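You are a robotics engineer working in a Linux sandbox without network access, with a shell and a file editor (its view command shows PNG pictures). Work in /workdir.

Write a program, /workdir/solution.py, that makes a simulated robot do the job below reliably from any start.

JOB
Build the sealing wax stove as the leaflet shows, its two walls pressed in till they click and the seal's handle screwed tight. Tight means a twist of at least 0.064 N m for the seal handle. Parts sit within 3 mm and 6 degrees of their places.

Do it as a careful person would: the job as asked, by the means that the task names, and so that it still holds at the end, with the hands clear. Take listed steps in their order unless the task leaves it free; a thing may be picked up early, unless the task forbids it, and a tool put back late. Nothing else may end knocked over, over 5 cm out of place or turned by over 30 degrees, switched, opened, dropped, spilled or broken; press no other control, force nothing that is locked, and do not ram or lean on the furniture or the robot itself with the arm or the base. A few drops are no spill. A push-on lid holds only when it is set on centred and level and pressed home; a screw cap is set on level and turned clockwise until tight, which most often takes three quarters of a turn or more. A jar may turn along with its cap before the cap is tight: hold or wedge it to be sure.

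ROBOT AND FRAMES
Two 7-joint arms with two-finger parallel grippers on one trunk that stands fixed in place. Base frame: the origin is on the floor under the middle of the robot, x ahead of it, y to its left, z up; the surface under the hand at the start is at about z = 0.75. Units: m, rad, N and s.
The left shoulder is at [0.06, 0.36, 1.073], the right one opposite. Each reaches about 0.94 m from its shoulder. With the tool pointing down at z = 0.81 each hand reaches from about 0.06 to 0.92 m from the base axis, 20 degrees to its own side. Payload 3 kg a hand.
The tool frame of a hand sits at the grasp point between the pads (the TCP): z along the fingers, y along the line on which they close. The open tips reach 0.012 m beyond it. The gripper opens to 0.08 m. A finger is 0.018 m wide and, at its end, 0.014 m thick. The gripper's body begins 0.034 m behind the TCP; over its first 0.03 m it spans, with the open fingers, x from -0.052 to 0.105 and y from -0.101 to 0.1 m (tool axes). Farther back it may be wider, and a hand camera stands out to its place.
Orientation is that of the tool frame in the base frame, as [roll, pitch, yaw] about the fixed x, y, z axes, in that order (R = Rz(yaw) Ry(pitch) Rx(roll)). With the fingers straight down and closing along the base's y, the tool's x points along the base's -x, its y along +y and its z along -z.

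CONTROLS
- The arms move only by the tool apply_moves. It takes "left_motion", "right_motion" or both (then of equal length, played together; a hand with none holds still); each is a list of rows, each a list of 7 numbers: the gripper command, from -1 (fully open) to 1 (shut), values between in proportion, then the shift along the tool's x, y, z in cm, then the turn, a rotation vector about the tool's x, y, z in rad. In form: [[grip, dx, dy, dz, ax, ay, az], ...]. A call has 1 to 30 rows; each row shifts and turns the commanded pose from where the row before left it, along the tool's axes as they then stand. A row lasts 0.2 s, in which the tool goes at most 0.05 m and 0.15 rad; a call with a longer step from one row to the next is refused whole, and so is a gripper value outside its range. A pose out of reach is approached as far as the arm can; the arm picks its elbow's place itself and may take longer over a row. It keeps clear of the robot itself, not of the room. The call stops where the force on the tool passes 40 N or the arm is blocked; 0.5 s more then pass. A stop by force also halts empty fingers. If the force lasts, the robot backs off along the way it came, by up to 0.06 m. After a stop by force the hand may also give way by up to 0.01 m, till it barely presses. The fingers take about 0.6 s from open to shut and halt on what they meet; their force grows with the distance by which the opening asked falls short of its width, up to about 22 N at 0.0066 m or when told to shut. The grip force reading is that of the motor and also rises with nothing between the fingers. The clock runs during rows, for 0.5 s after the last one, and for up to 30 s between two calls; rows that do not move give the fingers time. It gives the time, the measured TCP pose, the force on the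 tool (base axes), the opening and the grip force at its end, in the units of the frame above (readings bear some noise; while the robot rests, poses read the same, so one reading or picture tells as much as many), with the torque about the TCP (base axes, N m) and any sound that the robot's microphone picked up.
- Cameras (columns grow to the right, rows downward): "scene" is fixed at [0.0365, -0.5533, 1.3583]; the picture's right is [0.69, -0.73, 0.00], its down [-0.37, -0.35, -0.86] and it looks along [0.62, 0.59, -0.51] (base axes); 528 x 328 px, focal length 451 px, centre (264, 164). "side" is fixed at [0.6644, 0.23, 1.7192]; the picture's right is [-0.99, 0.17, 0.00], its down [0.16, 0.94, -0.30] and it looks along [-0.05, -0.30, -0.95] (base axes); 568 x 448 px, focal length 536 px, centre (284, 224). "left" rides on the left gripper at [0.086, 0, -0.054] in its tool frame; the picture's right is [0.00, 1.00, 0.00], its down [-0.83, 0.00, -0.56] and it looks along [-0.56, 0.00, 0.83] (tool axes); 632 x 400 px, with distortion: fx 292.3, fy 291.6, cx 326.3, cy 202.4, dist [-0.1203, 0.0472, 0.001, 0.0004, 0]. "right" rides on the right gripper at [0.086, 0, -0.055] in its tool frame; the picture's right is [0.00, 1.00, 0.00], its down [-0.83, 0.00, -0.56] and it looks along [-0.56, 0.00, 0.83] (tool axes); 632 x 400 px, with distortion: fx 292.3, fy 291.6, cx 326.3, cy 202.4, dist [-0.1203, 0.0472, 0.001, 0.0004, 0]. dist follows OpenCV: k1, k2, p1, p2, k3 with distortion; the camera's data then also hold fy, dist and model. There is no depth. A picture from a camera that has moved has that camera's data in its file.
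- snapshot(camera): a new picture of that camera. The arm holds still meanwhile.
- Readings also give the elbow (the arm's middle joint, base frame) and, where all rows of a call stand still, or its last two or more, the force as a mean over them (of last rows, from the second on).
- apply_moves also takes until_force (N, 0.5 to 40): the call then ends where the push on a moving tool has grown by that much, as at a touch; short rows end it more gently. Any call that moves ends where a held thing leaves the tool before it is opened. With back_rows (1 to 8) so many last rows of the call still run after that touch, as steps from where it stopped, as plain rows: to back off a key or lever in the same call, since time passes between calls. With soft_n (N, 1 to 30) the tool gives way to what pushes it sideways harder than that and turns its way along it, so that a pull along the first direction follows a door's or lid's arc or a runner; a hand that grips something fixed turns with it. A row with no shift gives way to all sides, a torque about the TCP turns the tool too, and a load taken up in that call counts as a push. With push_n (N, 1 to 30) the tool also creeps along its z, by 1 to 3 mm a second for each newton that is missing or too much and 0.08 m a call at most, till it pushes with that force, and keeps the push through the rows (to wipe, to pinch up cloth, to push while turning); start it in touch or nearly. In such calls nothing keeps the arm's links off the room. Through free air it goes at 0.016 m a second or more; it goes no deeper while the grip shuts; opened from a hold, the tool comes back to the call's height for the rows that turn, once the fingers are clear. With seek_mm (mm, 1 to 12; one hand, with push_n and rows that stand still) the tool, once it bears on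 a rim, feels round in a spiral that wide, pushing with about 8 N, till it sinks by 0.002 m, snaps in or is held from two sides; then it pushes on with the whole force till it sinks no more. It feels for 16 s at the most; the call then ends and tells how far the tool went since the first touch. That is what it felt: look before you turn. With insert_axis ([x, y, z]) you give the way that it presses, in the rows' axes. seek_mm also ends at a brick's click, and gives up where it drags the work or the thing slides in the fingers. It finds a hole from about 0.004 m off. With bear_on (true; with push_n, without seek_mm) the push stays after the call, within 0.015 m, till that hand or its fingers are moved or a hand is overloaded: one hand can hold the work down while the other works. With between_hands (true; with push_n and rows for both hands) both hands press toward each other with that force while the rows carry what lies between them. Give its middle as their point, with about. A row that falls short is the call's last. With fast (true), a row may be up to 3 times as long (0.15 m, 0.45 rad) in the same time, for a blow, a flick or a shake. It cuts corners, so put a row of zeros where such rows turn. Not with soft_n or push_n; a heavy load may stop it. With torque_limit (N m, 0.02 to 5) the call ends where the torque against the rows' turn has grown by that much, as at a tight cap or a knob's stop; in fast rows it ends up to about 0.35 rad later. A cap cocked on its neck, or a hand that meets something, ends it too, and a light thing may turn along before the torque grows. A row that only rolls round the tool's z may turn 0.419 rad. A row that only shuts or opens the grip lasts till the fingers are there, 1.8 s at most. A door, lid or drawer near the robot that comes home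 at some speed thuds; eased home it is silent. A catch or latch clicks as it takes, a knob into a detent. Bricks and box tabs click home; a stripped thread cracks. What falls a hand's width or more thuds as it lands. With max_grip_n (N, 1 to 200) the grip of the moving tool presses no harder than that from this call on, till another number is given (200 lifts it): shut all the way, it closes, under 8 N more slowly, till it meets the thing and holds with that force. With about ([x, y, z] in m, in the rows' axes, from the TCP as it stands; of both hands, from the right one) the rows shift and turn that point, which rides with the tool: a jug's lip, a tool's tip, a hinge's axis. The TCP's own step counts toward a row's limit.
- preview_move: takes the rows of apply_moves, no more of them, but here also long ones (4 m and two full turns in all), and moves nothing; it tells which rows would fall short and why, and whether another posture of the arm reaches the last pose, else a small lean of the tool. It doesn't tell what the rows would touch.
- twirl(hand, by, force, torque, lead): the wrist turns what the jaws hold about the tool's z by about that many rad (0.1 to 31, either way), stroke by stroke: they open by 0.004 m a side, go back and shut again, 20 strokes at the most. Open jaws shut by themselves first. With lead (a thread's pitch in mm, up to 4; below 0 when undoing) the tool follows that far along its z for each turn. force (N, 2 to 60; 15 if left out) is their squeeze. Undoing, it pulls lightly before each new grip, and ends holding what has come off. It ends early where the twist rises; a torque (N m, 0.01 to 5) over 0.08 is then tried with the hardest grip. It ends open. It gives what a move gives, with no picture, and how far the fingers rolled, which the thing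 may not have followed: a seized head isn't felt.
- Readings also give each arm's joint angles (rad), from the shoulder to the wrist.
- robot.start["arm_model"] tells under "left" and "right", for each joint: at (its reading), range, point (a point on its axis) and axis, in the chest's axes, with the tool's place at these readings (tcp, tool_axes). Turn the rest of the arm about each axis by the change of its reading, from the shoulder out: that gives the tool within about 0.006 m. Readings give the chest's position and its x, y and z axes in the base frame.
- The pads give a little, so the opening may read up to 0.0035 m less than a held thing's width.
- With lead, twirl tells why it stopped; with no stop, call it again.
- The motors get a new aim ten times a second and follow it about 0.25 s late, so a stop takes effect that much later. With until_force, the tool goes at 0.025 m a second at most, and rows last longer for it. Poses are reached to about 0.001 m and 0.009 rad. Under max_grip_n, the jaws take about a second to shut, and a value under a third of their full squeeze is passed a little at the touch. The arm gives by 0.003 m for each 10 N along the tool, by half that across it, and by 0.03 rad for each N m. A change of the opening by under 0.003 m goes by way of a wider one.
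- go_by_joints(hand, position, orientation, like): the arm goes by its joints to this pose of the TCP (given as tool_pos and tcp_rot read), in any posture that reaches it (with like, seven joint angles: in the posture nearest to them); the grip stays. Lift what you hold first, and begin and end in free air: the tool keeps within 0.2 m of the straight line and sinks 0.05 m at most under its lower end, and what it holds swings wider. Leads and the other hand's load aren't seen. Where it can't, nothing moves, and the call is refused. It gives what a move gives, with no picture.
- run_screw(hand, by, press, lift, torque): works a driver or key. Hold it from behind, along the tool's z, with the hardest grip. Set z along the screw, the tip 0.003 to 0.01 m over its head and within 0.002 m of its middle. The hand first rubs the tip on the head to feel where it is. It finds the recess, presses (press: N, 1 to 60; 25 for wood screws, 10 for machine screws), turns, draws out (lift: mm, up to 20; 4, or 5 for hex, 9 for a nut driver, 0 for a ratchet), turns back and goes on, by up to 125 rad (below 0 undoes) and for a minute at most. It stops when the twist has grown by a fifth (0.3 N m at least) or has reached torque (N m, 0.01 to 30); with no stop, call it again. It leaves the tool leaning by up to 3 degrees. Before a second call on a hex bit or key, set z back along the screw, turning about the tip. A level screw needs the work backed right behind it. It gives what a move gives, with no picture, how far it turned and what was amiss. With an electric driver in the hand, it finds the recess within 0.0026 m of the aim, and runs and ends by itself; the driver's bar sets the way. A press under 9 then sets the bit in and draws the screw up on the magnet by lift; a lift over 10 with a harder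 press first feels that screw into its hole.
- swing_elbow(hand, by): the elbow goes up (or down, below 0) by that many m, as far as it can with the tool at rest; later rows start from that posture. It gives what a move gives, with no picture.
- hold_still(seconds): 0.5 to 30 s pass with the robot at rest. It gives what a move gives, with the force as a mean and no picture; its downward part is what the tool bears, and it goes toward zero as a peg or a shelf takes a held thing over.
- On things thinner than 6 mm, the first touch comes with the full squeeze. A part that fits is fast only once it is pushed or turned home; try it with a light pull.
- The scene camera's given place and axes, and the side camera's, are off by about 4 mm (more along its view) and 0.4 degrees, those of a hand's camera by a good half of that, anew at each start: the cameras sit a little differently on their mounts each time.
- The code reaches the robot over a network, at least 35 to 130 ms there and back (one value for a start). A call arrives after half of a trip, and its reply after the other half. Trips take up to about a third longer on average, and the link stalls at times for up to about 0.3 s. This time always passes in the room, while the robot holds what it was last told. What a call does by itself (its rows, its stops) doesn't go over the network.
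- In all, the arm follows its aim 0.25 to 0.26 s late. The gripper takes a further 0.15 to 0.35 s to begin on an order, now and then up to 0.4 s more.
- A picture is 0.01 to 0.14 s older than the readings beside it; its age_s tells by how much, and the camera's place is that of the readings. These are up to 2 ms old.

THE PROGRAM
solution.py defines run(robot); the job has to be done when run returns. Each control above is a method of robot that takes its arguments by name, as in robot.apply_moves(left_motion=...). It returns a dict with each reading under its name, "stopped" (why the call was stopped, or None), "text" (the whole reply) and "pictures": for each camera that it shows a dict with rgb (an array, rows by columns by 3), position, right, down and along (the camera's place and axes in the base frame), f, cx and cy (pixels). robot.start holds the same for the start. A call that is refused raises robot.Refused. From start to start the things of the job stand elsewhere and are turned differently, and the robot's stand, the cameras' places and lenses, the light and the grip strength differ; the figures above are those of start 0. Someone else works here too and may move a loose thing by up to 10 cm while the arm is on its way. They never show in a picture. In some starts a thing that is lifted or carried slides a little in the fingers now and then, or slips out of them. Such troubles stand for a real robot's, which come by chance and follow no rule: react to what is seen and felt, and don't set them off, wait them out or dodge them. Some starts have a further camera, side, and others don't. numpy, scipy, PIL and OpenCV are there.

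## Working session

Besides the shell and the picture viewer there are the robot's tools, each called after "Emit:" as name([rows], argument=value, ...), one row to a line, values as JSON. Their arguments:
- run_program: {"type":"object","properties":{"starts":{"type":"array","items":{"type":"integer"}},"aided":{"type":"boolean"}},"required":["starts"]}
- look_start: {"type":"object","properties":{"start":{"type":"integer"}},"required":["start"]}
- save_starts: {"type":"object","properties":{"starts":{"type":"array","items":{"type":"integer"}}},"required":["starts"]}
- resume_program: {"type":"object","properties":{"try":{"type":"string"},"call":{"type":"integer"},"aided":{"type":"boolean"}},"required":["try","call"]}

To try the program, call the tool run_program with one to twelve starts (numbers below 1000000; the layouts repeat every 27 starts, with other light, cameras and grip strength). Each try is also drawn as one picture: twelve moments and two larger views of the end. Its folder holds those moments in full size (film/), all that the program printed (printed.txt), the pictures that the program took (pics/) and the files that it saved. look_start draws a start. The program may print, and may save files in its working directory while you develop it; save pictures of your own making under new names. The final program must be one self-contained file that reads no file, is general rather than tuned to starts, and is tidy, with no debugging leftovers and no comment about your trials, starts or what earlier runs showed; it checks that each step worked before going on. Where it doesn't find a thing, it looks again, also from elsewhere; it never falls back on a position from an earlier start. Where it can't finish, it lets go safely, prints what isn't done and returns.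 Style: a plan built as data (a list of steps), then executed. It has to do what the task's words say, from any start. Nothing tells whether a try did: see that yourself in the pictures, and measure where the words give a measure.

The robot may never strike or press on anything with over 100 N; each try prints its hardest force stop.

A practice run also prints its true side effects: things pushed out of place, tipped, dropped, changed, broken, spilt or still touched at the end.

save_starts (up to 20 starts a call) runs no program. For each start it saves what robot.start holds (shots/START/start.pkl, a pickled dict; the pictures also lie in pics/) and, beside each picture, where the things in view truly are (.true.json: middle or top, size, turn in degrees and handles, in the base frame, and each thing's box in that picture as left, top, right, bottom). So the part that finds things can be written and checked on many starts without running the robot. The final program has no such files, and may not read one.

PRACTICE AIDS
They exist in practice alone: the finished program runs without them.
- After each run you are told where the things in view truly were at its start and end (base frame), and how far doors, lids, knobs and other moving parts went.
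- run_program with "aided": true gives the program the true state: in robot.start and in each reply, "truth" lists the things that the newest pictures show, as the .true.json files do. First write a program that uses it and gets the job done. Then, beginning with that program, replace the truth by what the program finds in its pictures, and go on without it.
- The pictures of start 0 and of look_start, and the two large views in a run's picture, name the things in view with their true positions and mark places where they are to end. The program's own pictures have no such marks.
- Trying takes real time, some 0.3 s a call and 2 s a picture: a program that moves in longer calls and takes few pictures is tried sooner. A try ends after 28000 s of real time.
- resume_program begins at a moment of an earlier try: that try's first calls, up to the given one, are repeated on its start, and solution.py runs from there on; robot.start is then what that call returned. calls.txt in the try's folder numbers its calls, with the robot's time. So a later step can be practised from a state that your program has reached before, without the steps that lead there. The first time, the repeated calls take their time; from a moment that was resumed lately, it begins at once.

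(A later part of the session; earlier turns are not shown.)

View /tmp/a.png

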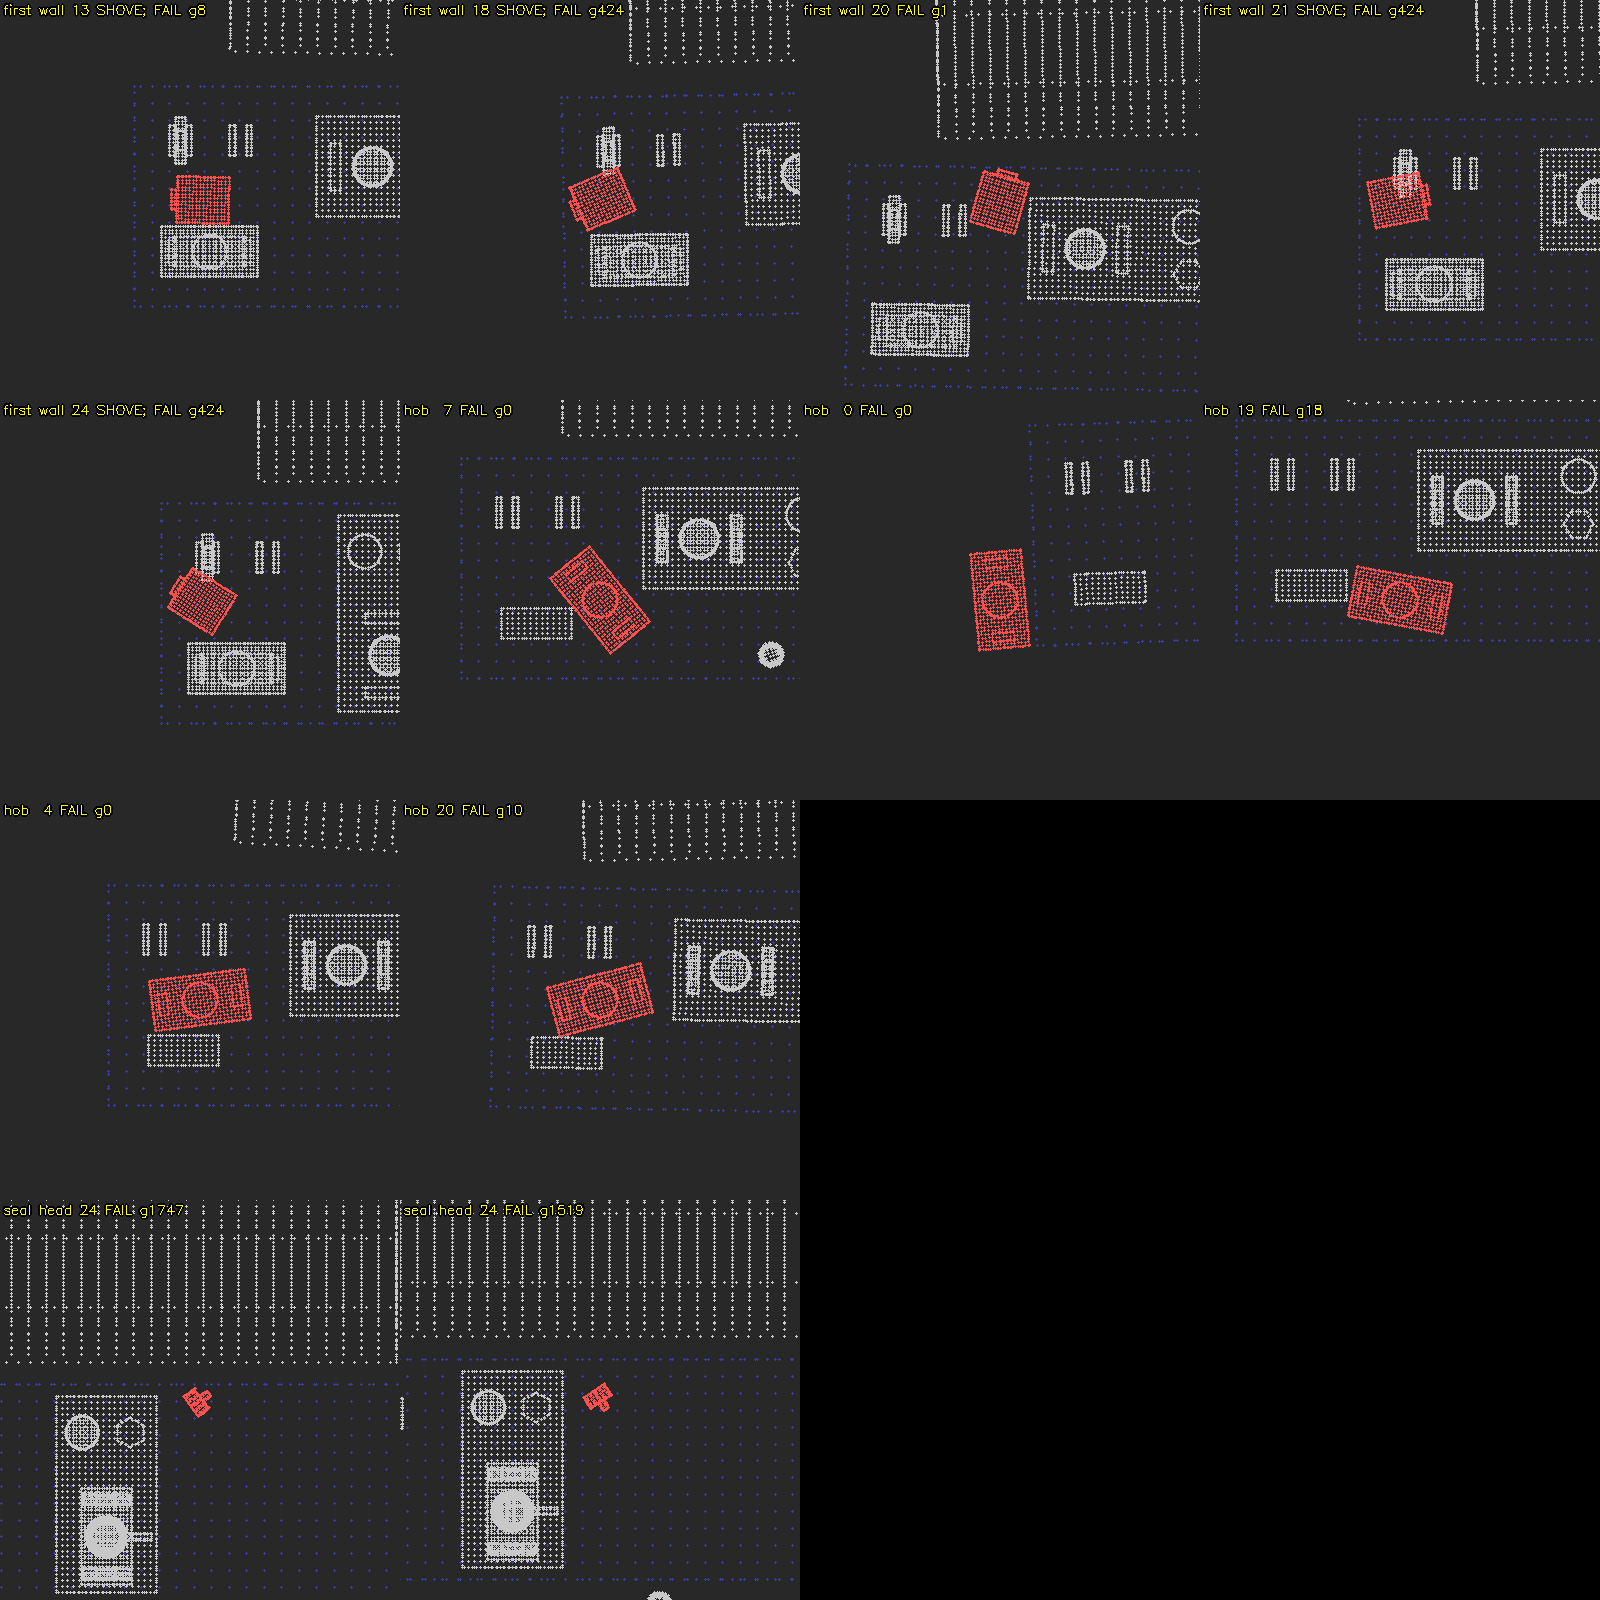

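```bash
cd /workdir && wc -l src/*.py && cat build.py
```

```text
   96 src/a_geometry.py
  202 src/b_shapes.py
   77 src/b_task.py
  231 src/c_search.py
  221 src/c_vision.py
  152 src/d_arm.py
   69 src/devtools.py
  108 src/e_bench.py
  252 src/f_lookout.py
  268 src/g_planner.py
  295 src/h_builder.py
 1971 total
"""python build.py dev  -> solution.py that imports the modules;  python build.py final -> self-contained file"""
import sys, glob, re, json
mode=sys.argv[1]
if mode=='dev':
    conf=dict(stop='stop' in sys.argv)
    for a in sys.argv[2:]:
        if a.startswith('resume='): t,c=a[7:].split(':'); conf['resume']=[t,int(c)]
        if a.startswith('only='): conf['only']=a[5:]
        if a.startswith('hook='): conf['hook']='/workdir/'+a[5:]
    json.dump(conf,open('/workdir/dev/conf.json','w'))
parts=[]
for f in sorted(glob.glob('/workdir/src/[a-z]_*.py')):
    out=[]; dedent=None
    for line in open(f).read().split('\n'):
        if re.match(r'from [a-z]_\w+ import \*',line): continue
        if mode=='final':
            indent=len(line)-len(line.lstrip())
            if dedent is not None and line.strip() and indent<=dedent: dedent=None
            if line.endswith('# dev'):
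                if line.rstrip()[:-5].rstrip().endswith(':'): dedent=indent
                continue
            if dedent is not None and line.strip(): line=line[4:]
        out.append(line)
    parts.append('\n'.join(out).strip('\n'))
text='\n\n\n'.join(parts)+'\n'
if mode=='dev': text=text.replace('import devtools  # dev','import sys; sys.path.insert(0,"/workdir/src"); import devtools  # dev')
open(sys.argv[2] if mode=='final' and len(sys.argv)>2 else '/workdir/solution.py','w').write(text)
print(mode,len(text.split('\n')),'lines')
```

```bash
cd /workdir && cat src/a_geometry.py src/b_shapes.py src/b_task.py
```

```text
"""Builds the sealing wax stove.

Every part has a measured shape. The hand cameras find each part by fitting its shape to
their pictures, a planner picks a grasp that is free and in reach at both ends, and the part
is felt into its seat and checked there before the next step begins. Units are m, rad and N;
shapes are given in mm.
"""
import collections
import contextlib
import functools
import itertools
import math
import re
from dataclasses import dataclass

import cv2
import numpy as np
from scipy.spatial.transform import Rotation

MM = 0.001
DEG = math.pi / 180
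X, Y, Z = np.eye(3)


class Trouble(Exception):
    """A step did not go as it should."""


# ---------------------------------------------------------------------------- poses

def pose(position=(0, 0, 0), turn=(0, 0, 0)):
    """A 4 x 4 pose from a position and a rotation vector."""
    matrix = np.eye(4)
    matrix[:3, :3] = cv2.Rodrigues(np.array(turn, float))[0]
    matrix[:3, 3] = position
    return matrix


def inverse(matrix):
    return np.linalg.inv(matrix)


def carry(matrix, points):
    """Points of a frame, given in the frame in which its pose is given."""
    return points @ matrix[:3, :3].T + matrix[:3, 3]


def turn_of(matrix):
    return Rotation.from_matrix(matrix[:3, :3]).as_rotvec()


def shifted(matrix, shift):
    return pose(shift) @ matrix


def nudged(matrix, shift, turn):
    """The pose shifted, and turned about its own origin, along the outer frame's axes."""
    result = pose(turn=turn) @ matrix
    result[:3, 3] = matrix[:3, 3] + shift
    return result


def length(vector):
    return float(np.linalg.norm(vector))


def dot(a, b):
    return a[..., 0] * b[..., 0] + a[..., 1] * b[..., 1] + a[..., 2] * b[..., 2]


def unit(vectors):
    return vectors / (np.sqrt(dot(vectors, vectors))[..., None] + 1e-12)


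def angle_between(a, b):
    return math.acos(np.clip(a @ b, -1, 1))


def apart(a, b):
    """Distance and angle between two poses."""
    return length(a[:3, 3] - b[:3, 3]), length(turn_of(inverse(a) @ b))


def is_near(a, b, distance, angle):
    return all(np.less(apart(a, b), (distance, angle)))


def spins(count):
    return [pose(turn=Z * 2 * math.pi * k / count) for k in range(count)]


DOWN = pose(turn=Y * math.pi)


import devtools  # dev
from devtools import log, describe, check  # dev
from a_geometry import *  # dev


# ---------------------------------------------------------------------------- shapes

def regular(sides):
    """A regular outline whose sides lie at distance 1 from its middle."""
    angles = np.arange(sides) * 2 * math.pi / sides
    return np.c_[np.cos(angles), np.sin(angles)] / math.cos(math.pi / sides)


ROUND, HEXAGON = regular(48), regular(6)


class Solid:
    """A convex outline, scaled to the given size at each of a row of heights."""

    def __init__(self, outline, levels, at=(0, 0), hollow=False):
        self.outline, self.hollow, self.at = outline, hollow, np.array(at) * MM
        self.heights, self.sizes = np.transpose(levels) * MM
        along = np.roll(outline, -1, 0) - outline
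        self.sides = along[:, ::-1] * (1, -1) / np.hypot(*along.T)[:, None]
        self.offsets = (self.sides * outline).sum(1)
        self.corners = np.dstack([self.sizes[:, None, None] * outline + self.at,
                                  np.repeat(self.heights[:, None], len(outline), 1)])

    def distance(self, points):
        """Roughly the distance from the surface; below zero inside."""
        x, y, z = points[..., 0] - self.at[0], points[..., 1] - self.at[1], points[..., 2]
        size = np.interp(z, self.heights, self.sizes)
        result = np.maximum(self.heights[0] - z, z - self.heights[-1])
        if self.outline is ROUND:
            return np.maximum(result, np.hypot(x, y) - size)
        for (nx, ny), offset in zip(self.sides, self.offsets):
            result = np.maximum(result, nx * x + ny * y - size * offset)
        return result

    def edges(self, grain):
        """Rows of (point, direction, normal, normal of the other face) along all edges."""
        corners, after = self.corners, np.roll(self.corners, -1, 1)
        faces = unit(np.cross(after[:-1] - corners[:-1], corners[1:] - corners[:-1]))
        cap = np.broadcast_to(Z, faces[:1].shape)
        capped = np.vstack([-cap, -faces, cap] if self.hollow else [-cap, faces, cap])
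        rings = np.stack([corners, after, capped[:-1], capped[1:]], 2)
        ribs = np.stack([corners[:-1], corners[1:], capped[1:-1], np.roll(capped[1:-1], 1, 1)], 2)
        rows = []
        for start, end, one, other in np.vstack([rings, ribs]).reshape(-1, 4, 3):
            count = max(1, round(length(end - start) / grain))
            rows += [(start + (k + 0.5) / count * (end - start), unit(end - start), one, other)
                     for k in range(count)]
        return np.array(rows)


def block(size_x, size_y, low, high, at=(0, 0), hollow=False):
    outline = np.array([(1, 1), (-1, 1), (-1, -1), (1, -1)]) * (size_x / 2, size_y / 2)
    return Solid(outline, [(low, 1), (high, 1)], at, hollow)


def drum(radius, low, high, at=(0, 0), hollow=False):
    return Solid(ROUND, [(low, radius), (high, radius)], at, hollow)


class Shape:
    """Solids less hollows, with sample points on their edges and on their skin.

    Its colour is that of the coat, except within the solids named as patches.
    """

    def __init__(self, *solids, grain=2.5, coat=None, **patches):
        self.solids, self.coats, self.patches, grain = solids, [coat, *patches], patches, grain * MM
        corners = np.vstack([solid.corners.reshape(-1, 3) for solid in solids])
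        low, high = corners.min(0), corners.max(0)
        self.middle, self.radius = (low + high) / 2, length(high - low) / 2

        edges = np.vstack([solid.edges(grain) for solid in solids])
        outside = self.distance(edges[:, 0] + 0.4 * MM * unit(edges[:, 2] + edges[:, 3])) > 0
        self.edges = edges[outside & (self.distance(edges[:, 0]) < 0.2 * MM)]
        self.sharp = ((self.edges[:, 2] * self.edges[:, 3]).sum(1) < math.cos(35 * DEG)) \
            | (self.coat_at(self.edges[:, 0] + 1e-5 * Z) != self.coat_at(self.edges[:, 0] - 1e-5 * Z))

        ticks = [np.linspace(a + 1e-4, b - 1e-4, 2 + int((b - a) / (1.5 * grain)))
                 for a, b in zip(low, high)]
        cells = np.stack(np.meshgrid(*ticks), -1).reshape(-1, 3)
        cells = cells[abs(self.distance(cells)) < 0.75 * grain]
        normals = unit(np.stack([self.distance(cells + 1e-5 * axis) - self.distance(cells)
                                 for axis in (X, Y, Z)], -1))
        skin = cells - self.distance(cells)[:, None] * normals
        outer = self.distance(skin + 0.5 * MM * normals) > 0
        self.skin, self.normals = skin[outer], normals[outer]
        self.points = np.vstack([self.skin, self.edges[self.sharp, 0]])

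    def filled(self):
        """The shape without its hollows."""
        return Shape(*[solid for solid in self.solids if not solid.hollow], grain=self.radius / MM / 24)

    def coat_at(self, points):
        """The index of the colour at each point."""
        result = np.zeros(len(points), int)
        for index, patch in enumerate(self.patches.values(), 1):
            result[patch.distance(points) <= 0] = index
        return result

    def distance(self, points):
        result = np.full(points.shape[:-1], np.inf)
        for solid in self.solids:
            gap = solid.distance(points)
            result = np.maximum(result, -gap) if solid.hollow else np.minimum(result, gap)
        return result


TABLE_TOP, BOARD_TOP, SLAB_TOP = 0.75, 0.7587, 0.7783
TABLE = Shape(block(3000, 3000, -50, 0), grain=300)
BOARD = Shape(block(560, 220, -8.7, 0), grain=12, coat="blue")
RESTS = Shape(block(70, 30, 0, 8, (-205, -55)), grain=4, coat="wood")
RAILS = Shape(*[block(5.5, 30, 0, 10, (x, 56)) for x in (-242.3, -225.7, -182.3, -165.7)], grain=3, coat="wood")
SLAB = Shape(block(196, 100, -19.6, 0),
             block(10.8, 46.8, -8, 0.1, (-79, 0), True), block(10.8, 46.8, -8, 0.1, (-5, 0), True),
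             drum(19.7, -5.5, 0.1, (-42, 0), True), drum(16.7, -6, 0.1, (62, 24), True),
             Solid(HEXAGON, [(-6, 13), (0.1, 13)], (62, -24), True), grain=4, coat="grey")
LIGHT = Shape(Solid(ROUND, [(0, 18.2), (16, 19.2)]), white=drum(20, 15.7, 17))
WALL = Shape(block(10, 46, 0, 52), block(7, 19.5, 52, 57.5), coat="walnut")
HOB = Shape(block(96, 50, 0, 4), drum(17.3, -0.1, 4.1, hollow=True),
            block(8.7, 21.5, -0.1, 4.1, (-37, 0), True), block(8.7, 21.5, -0.1, 4.1, (37, 0), True),
            coat="slate")
PAN = Shape(Solid(ROUND, [(0, 13.4), (11, 16.8)]), drum(20.5, 11, 21), block(7, 26.5, 13.3, 20, (0, -32.2)),
            Solid(ROUND, [(2, 12.3), (10.2, 15), (11.8, 18.3), (21.1, 18.3)], hollow=True),
            coat="copper", walnut=block(9, 27, 12, 21, (0, -34.2)))
PAN_GRIP = Shape(block(7, 24, 13.3, 20, (0, -33.5)), grain=1.5, coat="walnut")
POT = Shape(Solid(ROUND, [(0.3, 15.8), (7, 16), (19, 16), (29, 16)]),
            crimson=drum(17, 0, 7), label=drum(17, 7, 19), tin=drum(17, 28.7, 30))
HEAD = Shape(Solid(HEXAGON, [(1.2, 12.4), (14, 12.4)]), Solid(ROUND, [(14, 3.6), (21, 3.6), (23.2, 2.9)]),
             grain=2, coat="brass")
HANDLE = Shape(Solid(ROUND, [(0, 10.4), (11.5, 10.5), (17.6, 7.3), (26, 7.3), (42, 12.4), (55.7, 12.4),
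                             (62, 9)]), coat="maroon")
LEAFLET = Shape(block(420, 60, 0, 292, (0, 30)), grain=12)
LEAFLET_FOOT = Shape(block(420, 1, 0, 50), grain=8, coat="grey")

PALM = Shape(block(56, 204, -100, -34), block(24, 38, -84, -46, (-41, 0)),
             block(37, 29, -82, -45, (92, 0)), block(50, 10, -100, -70, (52, 0)),
             drum(52, -250, -100), drum(40, -140, -108, (35, 35)), grain=7)
FINGER = Shape(block(18, 15.5, -8, 12, (0, 7.75)), block(19, 20, -16, -8, (0, 12)),
               block(21, 24, -34, -16, (0, 17)), grain=3)


@dataclass
class Body:
    """A shape at a pose."""
    shape: Shape
    pose: np.ndarray

    @property
    def middle(self):
        return carry(self.pose, self.shape.middle)

    @property
    def centred(self):
        return self.pose @ pose(self.shape.middle)

    @property
    def tilt(self):
        return angle_between(self.pose[:3, 2], Z)

    def levelled(self):
        """The body, set upright about its middle."""
        centred = nudged(self.centred, 0, unit(np.cross(self.pose[:3, 2], Z)) * self.tilt)
        return Body(self.shape, centred @ pose(-self.shape.middle))

    def gap_to(self, other):
        """How far this body's skin is from that of another of its shape, whatever their symmetry."""
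        gap = abs(other.distance(carry(self.pose, self.shape.points))).max()
        return gap + 2 * MM * length(self.pose[:3, 2] - other.pose[:3, 2])

    def distance(self, points):
        near = np.linalg.norm(points - self.middle, axis=-1) < self.shape.radius + 0.02
        result = np.full(near.shape, 0.02)
        if near.any():
            result[near] = self.shape.distance(carry(inverse(self.pose), points[near]))
        return result


def hand(tool, opening):
    return [Body(PALM, tool), *fingers(tool, opening)]


def fingers(tool, opening):
    return [Body(FINGER, tool @ side @ pose(Y * opening / 2)) for side in spins(2)]


def points_of(bodies):
    return np.vstack([carry(body.pose, body.shape.points) for body in bodies])


def clearance(points, bodies):
    return min([float(body.distance(points).min()) for body in bodies], default=1.0)


def room(movers, bodies):
    """The least distance between two sets of bodies; beyond 20 mm it is not told exactly."""
    near = [body for body in bodies if body.shape.radius < 0.15
            and any(length(body.middle - mover.middle) < body.shape.radius + mover.shape.radius for mover in movers)]
    return min(clearance(points_of(movers), bodies), clearance(points_of(near), movers) if near else 1.0)
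from b_shapes import *  # dev


# ---------------------------------------------------------------------------- the job

@dataclass(frozen=True)
class Grip:
    """A way to close on a part.

    width, low, high: the part's width there, and the heights between which it is that wide (mm)
    bearings: the angles from the part's y axis at which it works (degrees, up to a half turn)
    handicap: what it costs more than the best way
    shoulder: a height that the finger tips must stay above (mm)
    play: how far beside the part's axis the pads still find a flat face (mm)
    """
    width: float
    low: float
    high: float
    bearings: tuple = tuple(range(0, 180, 15))
    handicap: float = 0
    shoulder: float = -math.inf
    play: float = 0


@dataclass(frozen=True)
class Kind:
    """What the hands need to know of a part.

    tilts: the tilts at which it can rest, in degrees
    symmetry: in how many ways round it fits its seat
    slack: the tilt, in degrees, from which it settles by itself when let go
    """
    shape: Shape
    tilts: tuple
    symmetry: int
    slack: float
    grips: tuple


SIDE_WALL = Kind(WALL, (0, 90), 2, 0, (Grip(10, 32, 50, (90,)), Grip(46, 32, 50, (0,), 1, play=3)))
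KINDS = {
    "tea light": Kind(LIGHT, (0, 90), 24, 35, (Grip(38.2, 4, 16),)),
    "first wall": SIDE_WALL,
    "second wall": SIDE_WALL,
    "hob": Kind(HOB, (0,), 2, 10, (Grip(50, 0, 4, (0,), play=15),)),
    "pan": Kind(PAN, (0, 180, 90), 1, 25, (Grip(41, 11, 21, tuple(range(45, 136, 15))),)),
    "pot": Kind(POT, (0, 90, 180), 24, 25, (Grip(32, 1, 29),)),
    "seal head": Kind(HEAD, (0, 135, 90), 6, 40, (Grip(24.8, 1.2, 14, (0, 60, 120), play=4),
                                                  Grip(7.2, 15, 22, tuple(range(0, 180, 30)), 1, 15.3),
                                                  Grip(28.6, 1.2, 14, (30, 90, 150), 2))),
    "seal handle": Kind(HANDLE, (0, 87, 180), 24, 0, (Grip(24.8, 41, 51),)),
}


@dataclass(frozen=True)
class Step:
    """A part, the body that takes it, its place on that body and how deep it sits there (mm),
    how it is made fast (not at all, by a "click" or by a "screw"), and how much of that depth
    it is left to slide by its own weight, since a stiff hand would lever the walls out."""
    part: str
    host: str
    place: tuple
    depth: float
    fastening: str = ""
    slide: float = 0


PLAN = [
    Step("tea light", "slab", (-42, 0, -5.5), 5.5),
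    Step("first wall", "slab", (-5, 0, -8), 8, "click"),
    Step("second wall", "slab", (-79, 0, -8), 8, "click"),
    Step("hob", "slab", (-42, 0, 44), 6, slide=5.3),
    Step("pan", "hob", (0, 0, -7), 11, slide=5.5),
    Step("pot", "slab", (62, 24, -6), 6),
    Step("seal head", "slab", (62, -24, -6), 6),
    Step("seal handle", "seal head", (0, 0, 14.5), 8.5, "screw"),
]
```

```bash
cd /workdir && cat src/g_planner.py
```

```text
from f_lookout import *  # dev


# ---------------------------------------------------------------------------- choosing grasps

RELEASE = 7 * MM
MOST_LEAN = 68 * DEG
LOW_GROUND = (TABLE, BOARD, RESTS)
TIPS = np.array([(9, 0, 12), (-9, 0, 12)]) * MM


@dataclass
class Hold:
    """A way to move a part: the tool's pose in the part's frame, and the part's pose at the end,
    which is its seat if the way is direct."""
    cost: float
    grasp: np.ndarray
    width: float
    target: np.ndarray
    direct: bool = False
    arm: Arm = None
    opening: float = 0.0


def squared(shortfall):
    return np.maximum(shortfall, 0) ** 2


def lean_of(tools):
    return np.arccos(np.clip(-tools[..., 2, 2], -1, 1))


def grasps_by(grip):
    """All grasps by one grip: tool poses in the part's frame, widths, costs and families.
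    Those of one family differ only in where the pads touch the part."""
    axis, height = np.linspace(grip.low, grip.high, 24)[:, None] * Z * MM, grip.high - grip.low
    grasps, costs, pitches = [], [], []
    for pitch, aside in itertools.product(range(-180, 180, 10), {-grip.play, 0, grip.play}):
        band = axis + X * aside * MM
        for x, z in itertools.product((-4, 0, 4), range(-21, 8)):
            grasp = pose(band.mean(0), Y * pitch * DEG) @ DOWN @ pose((x * MM, 0, z * MM))
            on_pad = carry(inverse(grasp), band) / MM
            on_pad = on_pad[(abs(on_pad[:, 0]) < 8) & (on_pad[:, 2] > -8) & (on_pad[:, 2] < 11.5)]
            bite = len(on_pad) / len(band) * height / min(height, 9)
            if bite > 0.4 and carry(grasp, TIPS)[:, 2].min() > grip.shoulder * MM:
                grasps.append(grasp)
                costs.append(grip.handicap + 2.5 * bool(aside) + 3 * squared(1 - bite)
                             + (on_pad[:, 0].mean() / 10) ** 2 + ((on_pad[:, 2].mean() - 3) / 14) ** 2)
                pitches.append(pitch + np.sign(aside))
    bearings = np.add.outer((0, 180), grip.bearings).ravel()
    turned = np.array([pose(turn=Z * bearing * DEG) for bearing in bearings])[:, None] @ np.array(grasps)
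    return (turned.reshape(-1, 4, 4), np.full(turned.size // 16, grip.width * MM), np.tile(costs, len(bearings)),
            np.add.outer(bearings * 1e3 + grip.width * 1e7, pitches).ravel())


@functools.cache
def grasps_of(kind):
    return [np.concatenate(column) for column in zip(*map(grasps_by, kind.grips))]


def hand_corners(opening):
    """The corners of the hand, and how far each should keep from the ground."""
    bodies = hand(np.eye(4), opening)
    corners = [np.vstack([carry(body.pose, solid.corners[:, ::len(solid.outline) // 4].reshape(-1, 3))
                          for solid in body.shape.solids]) for body in bodies]
    return np.vstack(corners), np.repeat([6 * MM, 1.8 * MM, 1.8 * MM], list(map(len, corners)))


class Planner:
    """Chooses arm and grasp so that the hand is free and in reach both where it picks a part up
    and where it puts it down."""

    def __init__(self, bench):
        self.bench = bench

    def ground(self, points):
        return ground(points, self.bench.scene())

    def grazing(self, tools, widths, height_at):
        """What it costs for each of the tool poses to come as near to a surface as it does."""
        costs = np.where(lean_of(tools) < MOST_LEAN, 0, math.inf)
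        for width in np.unique(widths):
            chosen = (costs == 0) & (widths == width)
            corners, margins = hand_corners(width + 10 * MM)
            points = spread_out(tools[chosen, :3, :3], corners, tools[chosen, :3, 3])
            lack = (margins - points[..., 2] + height_at(points)).max(1)
            costs[chosen] = np.where(lack < 1.4 * MM, squared(lack / (0.5 * MM)), math.inf)
        return costs

    def usable_grasps(self, name):
        """The part's grasps that stay above the ground where it lies."""
        grasps, widths, costs, families = grasps_of(KINDS[name])
        tools = self.bench.bodies[name].pose @ grasps
        costs = costs + self.grazing(tools, widths, self.ground) + self.awkwardness(tools) + (tools[:, 2, 1] / 0.25) ** 2
        return [column[costs < math.inf] for column in (grasps, widths, costs, families)]

    def awkwardness(self, tools):
        """Upright hands are best, with the camera on the robot's side."""
        ahead = tools[..., :2, 1] @ (-math.sin(self.bench.heading), math.cos(self.bench.heading))
        lean = lean_of(tools) / (40 * DEG)
        return lean + lean ** 2 + (np.arccos(np.clip(ahead, -1, 1)) / (130 * DEG)) ** 3

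    def to_seat(self, step, seat, arms):
        """The best way to move the part straight to its seat, or None."""
        grasps, widths, costs, families = self.usable_grasps(step.part)
        rim, board = -0.02 if step.part == "hob" else (step.depth - step.slide) * MM, BOARD_TOP - seat[2, 3]
        costs += self.grazing(grasps, widths, lambda points: np.where(dot(points, points) < 0.06 ** 2, rim, board))
        if step.fastening == "screw":
            costs[np.hypot(grasps[:, 0, 3], grasps[:, 1, 3]) + lean_of(grasps) > 1e-3] = math.inf
        targets = seat @ np.array(spins(KINDS[step.part].symmetry))
        holds = [Hold(costs[k] + extra, grasps[k], widths[k], target, True) for k in best_of(families, costs)
                 for target, extra in zip(targets, self.awkwardness(targets @ grasps[k]))]
        return self.choose(step.part, holds, arms, ("slab", step.host), step.slide * MM)

    def roominess(self, places, *ignored):
        """How far each place is from the nearest thing, as seen from above."""
        things = points_of(self.bench.scene("table", "board", *ignored))[::4]
        return np.array([np.hypot(*(things - place)[:, :2].T).min() for place in places])

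    def spare_spots(self):
        """A few places on the board with much room round them."""
        board = self.bench.bodies["board"].pose
        places = grid(board, (-0.24, 0.25), (-0.075, 0.08), 0.01).reshape(-1, 3)
        gaps, middle = self.roominess(places), carry(board, np.array([0.05, -0.05, 0]))
        spots = []
        for k in np.argsort(0.12 * np.linalg.norm(places - middle, axis=1) - np.minimum(gaps, 0.08)):
            if gaps[k] > 0.03 and len(spots) < 4 and all(length(places[k] - spot) > 0.07 for spot in spots):
                spots.append(places[k])
        return spots

    def to_spare_spot(self, name, seat, arms):
        """The best way to put the part down on the board so that it is easier to take, or None.
        It should stand turned as in its seat, or else lie with room for a leaning hand at its top end."""
        kind = KINDS[name]
        grasps, widths, costs, families = self.usable_grasps(name)
        places = np.array([[pose(spot, Z * self.bench.heading) @ spin for spin in spins(12)] for spot in self.spare_spots()])
        places = places.reshape(-1, 12, 4, 4)
        leaning = places @ pose(Z * 15 * MM, Y * 40 * DEG) @ DOWN
        outlooks = np.array([min(30, *(self.effort(arm, tool, 0.04, name) for arm in self.bench.arms))
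                             for tool in leaning.reshape(-1, 4, 4)]).reshape(-1, 12)
        places, holds = places.reshape(-1, 4, 4), []
        for pitch in range(-60, 61, 10):
            tool = pose(turn=Y * pitch * DEG) @ DOWN
            parts = tool @ inverse(grasps)
            heights = -spread_out(parts[:, :3, :3], kind.shape.points[::3], parts[:, :3, 3])[..., 2].min(1)
            tools = tool + heights[:, None, None] * (pose(Z) - pose())
            tilts = np.degrees(np.arccos(np.clip(parts[:, 2, 2], -1, 1)))
            grazing = self.grazing(tools, widths, lambda points: 0)
            for rest in kind.tilts:
                total = costs + grazing + ((tilts - rest) / 15) ** 2 + rest / 5
                total[abs(tilts - rest) > (4 if rest else kind.slack + 4) + 10 * (0 < rest < 180)] = math.inf
                for k in best_of(families, total)[:30]:
                    targets = places @ tools[k] @ inverse(grasps[k])
                    if rest:
                        extras = np.roll(outlooks, 6 * (parts[k, 0, 2] < 0), 1).ravel()
                    else:
                        yaws = np.arctan2(targets[:, 1, 0], targets[:, 0, 0]) - math.atan2(seat[1, 0], seat[0, 0])
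                        extras = (1 - np.cos(yaws * kind.symmetry)) / kind.symmetry ** 2
                    extras = total[k] + extras + self.awkwardness(places @ tools[k]) + 0.01 * np.arange(len(places))
                    holds += [Hold(cost, grasps[k], widths[k], target) for cost, target in zip(extras, targets)]
        return self.choose(name, holds, arms)

    def to_shove(self, name):
        """The arm, and the poses between which its shut fingers push the part to where it has more room."""
        part, board, options = self.bench.bodies[name], self.bench.bodies["board"].pose, []
        points = points_of([part])
        for way, height in itertools.product(spins(16), (3 * MM, 13 * MM)):
            ahead, goal = way[:3, 0], part.middle + 0.045 * way[:3, 0]
            first = part.middle + ahead * (((points - part.middle) @ ahead).min() - 14 * MM)
            first[2] = self.ground(first + np.linspace(-0.02, 0.07, 10)[:, None] * ahead).max() + height + 12 * MM
            if first[2] - 9 * MM > points[:, 2].max() or carry(inverse(board), goal)[1] < -0.09:
                continue
            for spin in spins(2):
                tools = [pose(first + ahead * distance) @ way @ spin @ DOWN for distance in (0, 0.025, 0.05)]
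                cost = squared((0.07 - self.roominess([goal], name)[0]) / 0.015) + 100 * height
                options += [(cost + sum(self.effort(arm, tool, 0, name) for tool in tools) / 3, arm, tools[0], tools[2])
                            for arm in self.bench.arms]
        return cheapest(options)

    def effort(self, arm, tool, opening, *ignored):
        """What it costs to have this hand at this pose."""
        cost = self.awkwardness(tool) + self.crowding(tool, opening, *ignored)
        return cost + self.strain(arm, tool) if cost < math.inf else cost

    def way_down(self, arm, target):
        """Where on the board the held part can be put, tilted as it would be at the target."""
        level = pose(-target[:3, 3]) @ target
        level = shifted(level, -Z * points_of([Body(arm.held.shape, level)])[:, 2].min())
        targets = [pose(spot) @ spin @ level for spot in self.spare_spots() for spin in spins(8)]
        return cheapest((self.effort(arm, target @ inverse(arm.held.pose), arm.width + RELEASE), target)
                        for target in targets)[0]

    def to_press(self, name):
        """The arm, and the pose in which its shut fingers touch the top of a wall."""
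        top = self.bench.bodies[name].pose @ pose(Z * 58 * MM)
        tools = [top @ spin @ pose(turn=X * lean * DEG) @ DOWN @ pose(-Z * 12 * MM)
                 for spin in spins(4) for lean in (0, 15, -15)]
        return cheapest((self.effort(arm, tool, 0, name, "hob"), arm, tool) for tool in tools for arm in self.bench.arms)

    def crowding(self, tool, opening, *hosts):
        """What it costs to have the hand here, among the things. The fingers may come close to the hosts."""
        bodies = hand(tool, opening)
        gap = room(bodies, [body for body in self.bench.scene(*hosts) if body.shape not in LOW_GROUND])
        if "slab" in hosts:
            gap = min(gap, room(bodies[:1], [self.bench.bodies["slab"]]))
        return squared((11 * MM - gap) / (5 * MM)) if gap > 2 * MM else math.inf

    def strain(self, arm, tool):
        """What it costs the arm to come down to this pose."""
        postures = [arm.posture(tool)]
        if postures[0] is None or arm.posture(arm.raised(shifted(tool, Z * 0.05))) is None:
            return math.inf
        joints = postures[0]
        return squared((1.25 - joints[3]) / 0.35) + squared((0.55 - abs(joints[5])) / 0.2) \
            + squared((abs(joints[6]) - 2.2) / 0.4) + squared((0.02 - arm.outward * tool[1, 3]) / 0.25)

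    def picking(self, name, hold):
        """What it costs to take the part so, and the opening to do it with."""
        part = self.bench.bodies[name]
        tool = part.pose @ hold.grasp
        if room(hand(tool, hold.width), [part]) < -1.5 * MM:
            return math.inf, 0.0
        ways = [(self.crowding(tool, hold.width + extra, name) + handicap, hold.width + extra)
                for extra, handicap in ((16 * MM, 0), (9 * MM, 0.7))
                if all(room(hand(shifted(tool, Z * rise * MM), hold.width + extra), [part]) > MM for rise in (0, 15))]
        return min(ways, default=(math.inf, 0.0))

    def choose(self, name, holds, arms, hosts=(), drop=0.0):
        """The hold that costs least when crowding and strain are counted in, or None.
        The part is let go by the drop above its target."""
        known, best = {}, Hold(math.inf, None, 0, None)

        def once(label, tool, work):
            key = label, (tool.round(4) + 0.0).tobytes()
            if key not in known:
                known[key] = work()
            return known[key]

        for hold in sorted(holds, key=lambda hold: hold.cost):
            if hold.cost > best.cost - 0.05:
                break
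            first, last = self.bench.bodies[name].pose @ hold.grasp, shifted(hold.target, Z * drop) @ hold.grasp
            extra, opening = once("pick", first, lambda: self.picking(name, hold))
            for arm in arms:
                total = hold.cost + extra
                for label, tool, work in (
                        (arm.side, first, lambda: self.strain(arm, first)),
                        ("put", last, lambda: self.crowding(last, hold.width + RELEASE, name, *hosts)),
                        (arm.side, last, lambda: self.strain(arm, last))):
                    if total < best.cost:
                        total += once(label, tool, work)
                if total < best.cost:
                    best = Hold(total, hold.grasp, hold.width, hold.target, hold.direct, arm, opening)
        return best if best.arm else None


def best_of(families, costs):
    """The index of the cheapest possible member of each family, cheapest first."""
    order = np.argsort(costs)[:np.count_nonzero(costs < math.inf)]
    return order[np.sort(np.unique(families[order], return_index=True)[1])]


def cheapest(options):
    """Of tuples that begin with a cost, the rest of the one that costs least."""
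    best = min(options, key=lambda option: option[0], default=(math.inf,))
    if best[0] == math.inf:
        raise Trouble("there is no room for the hand")
    return best[1:]
```

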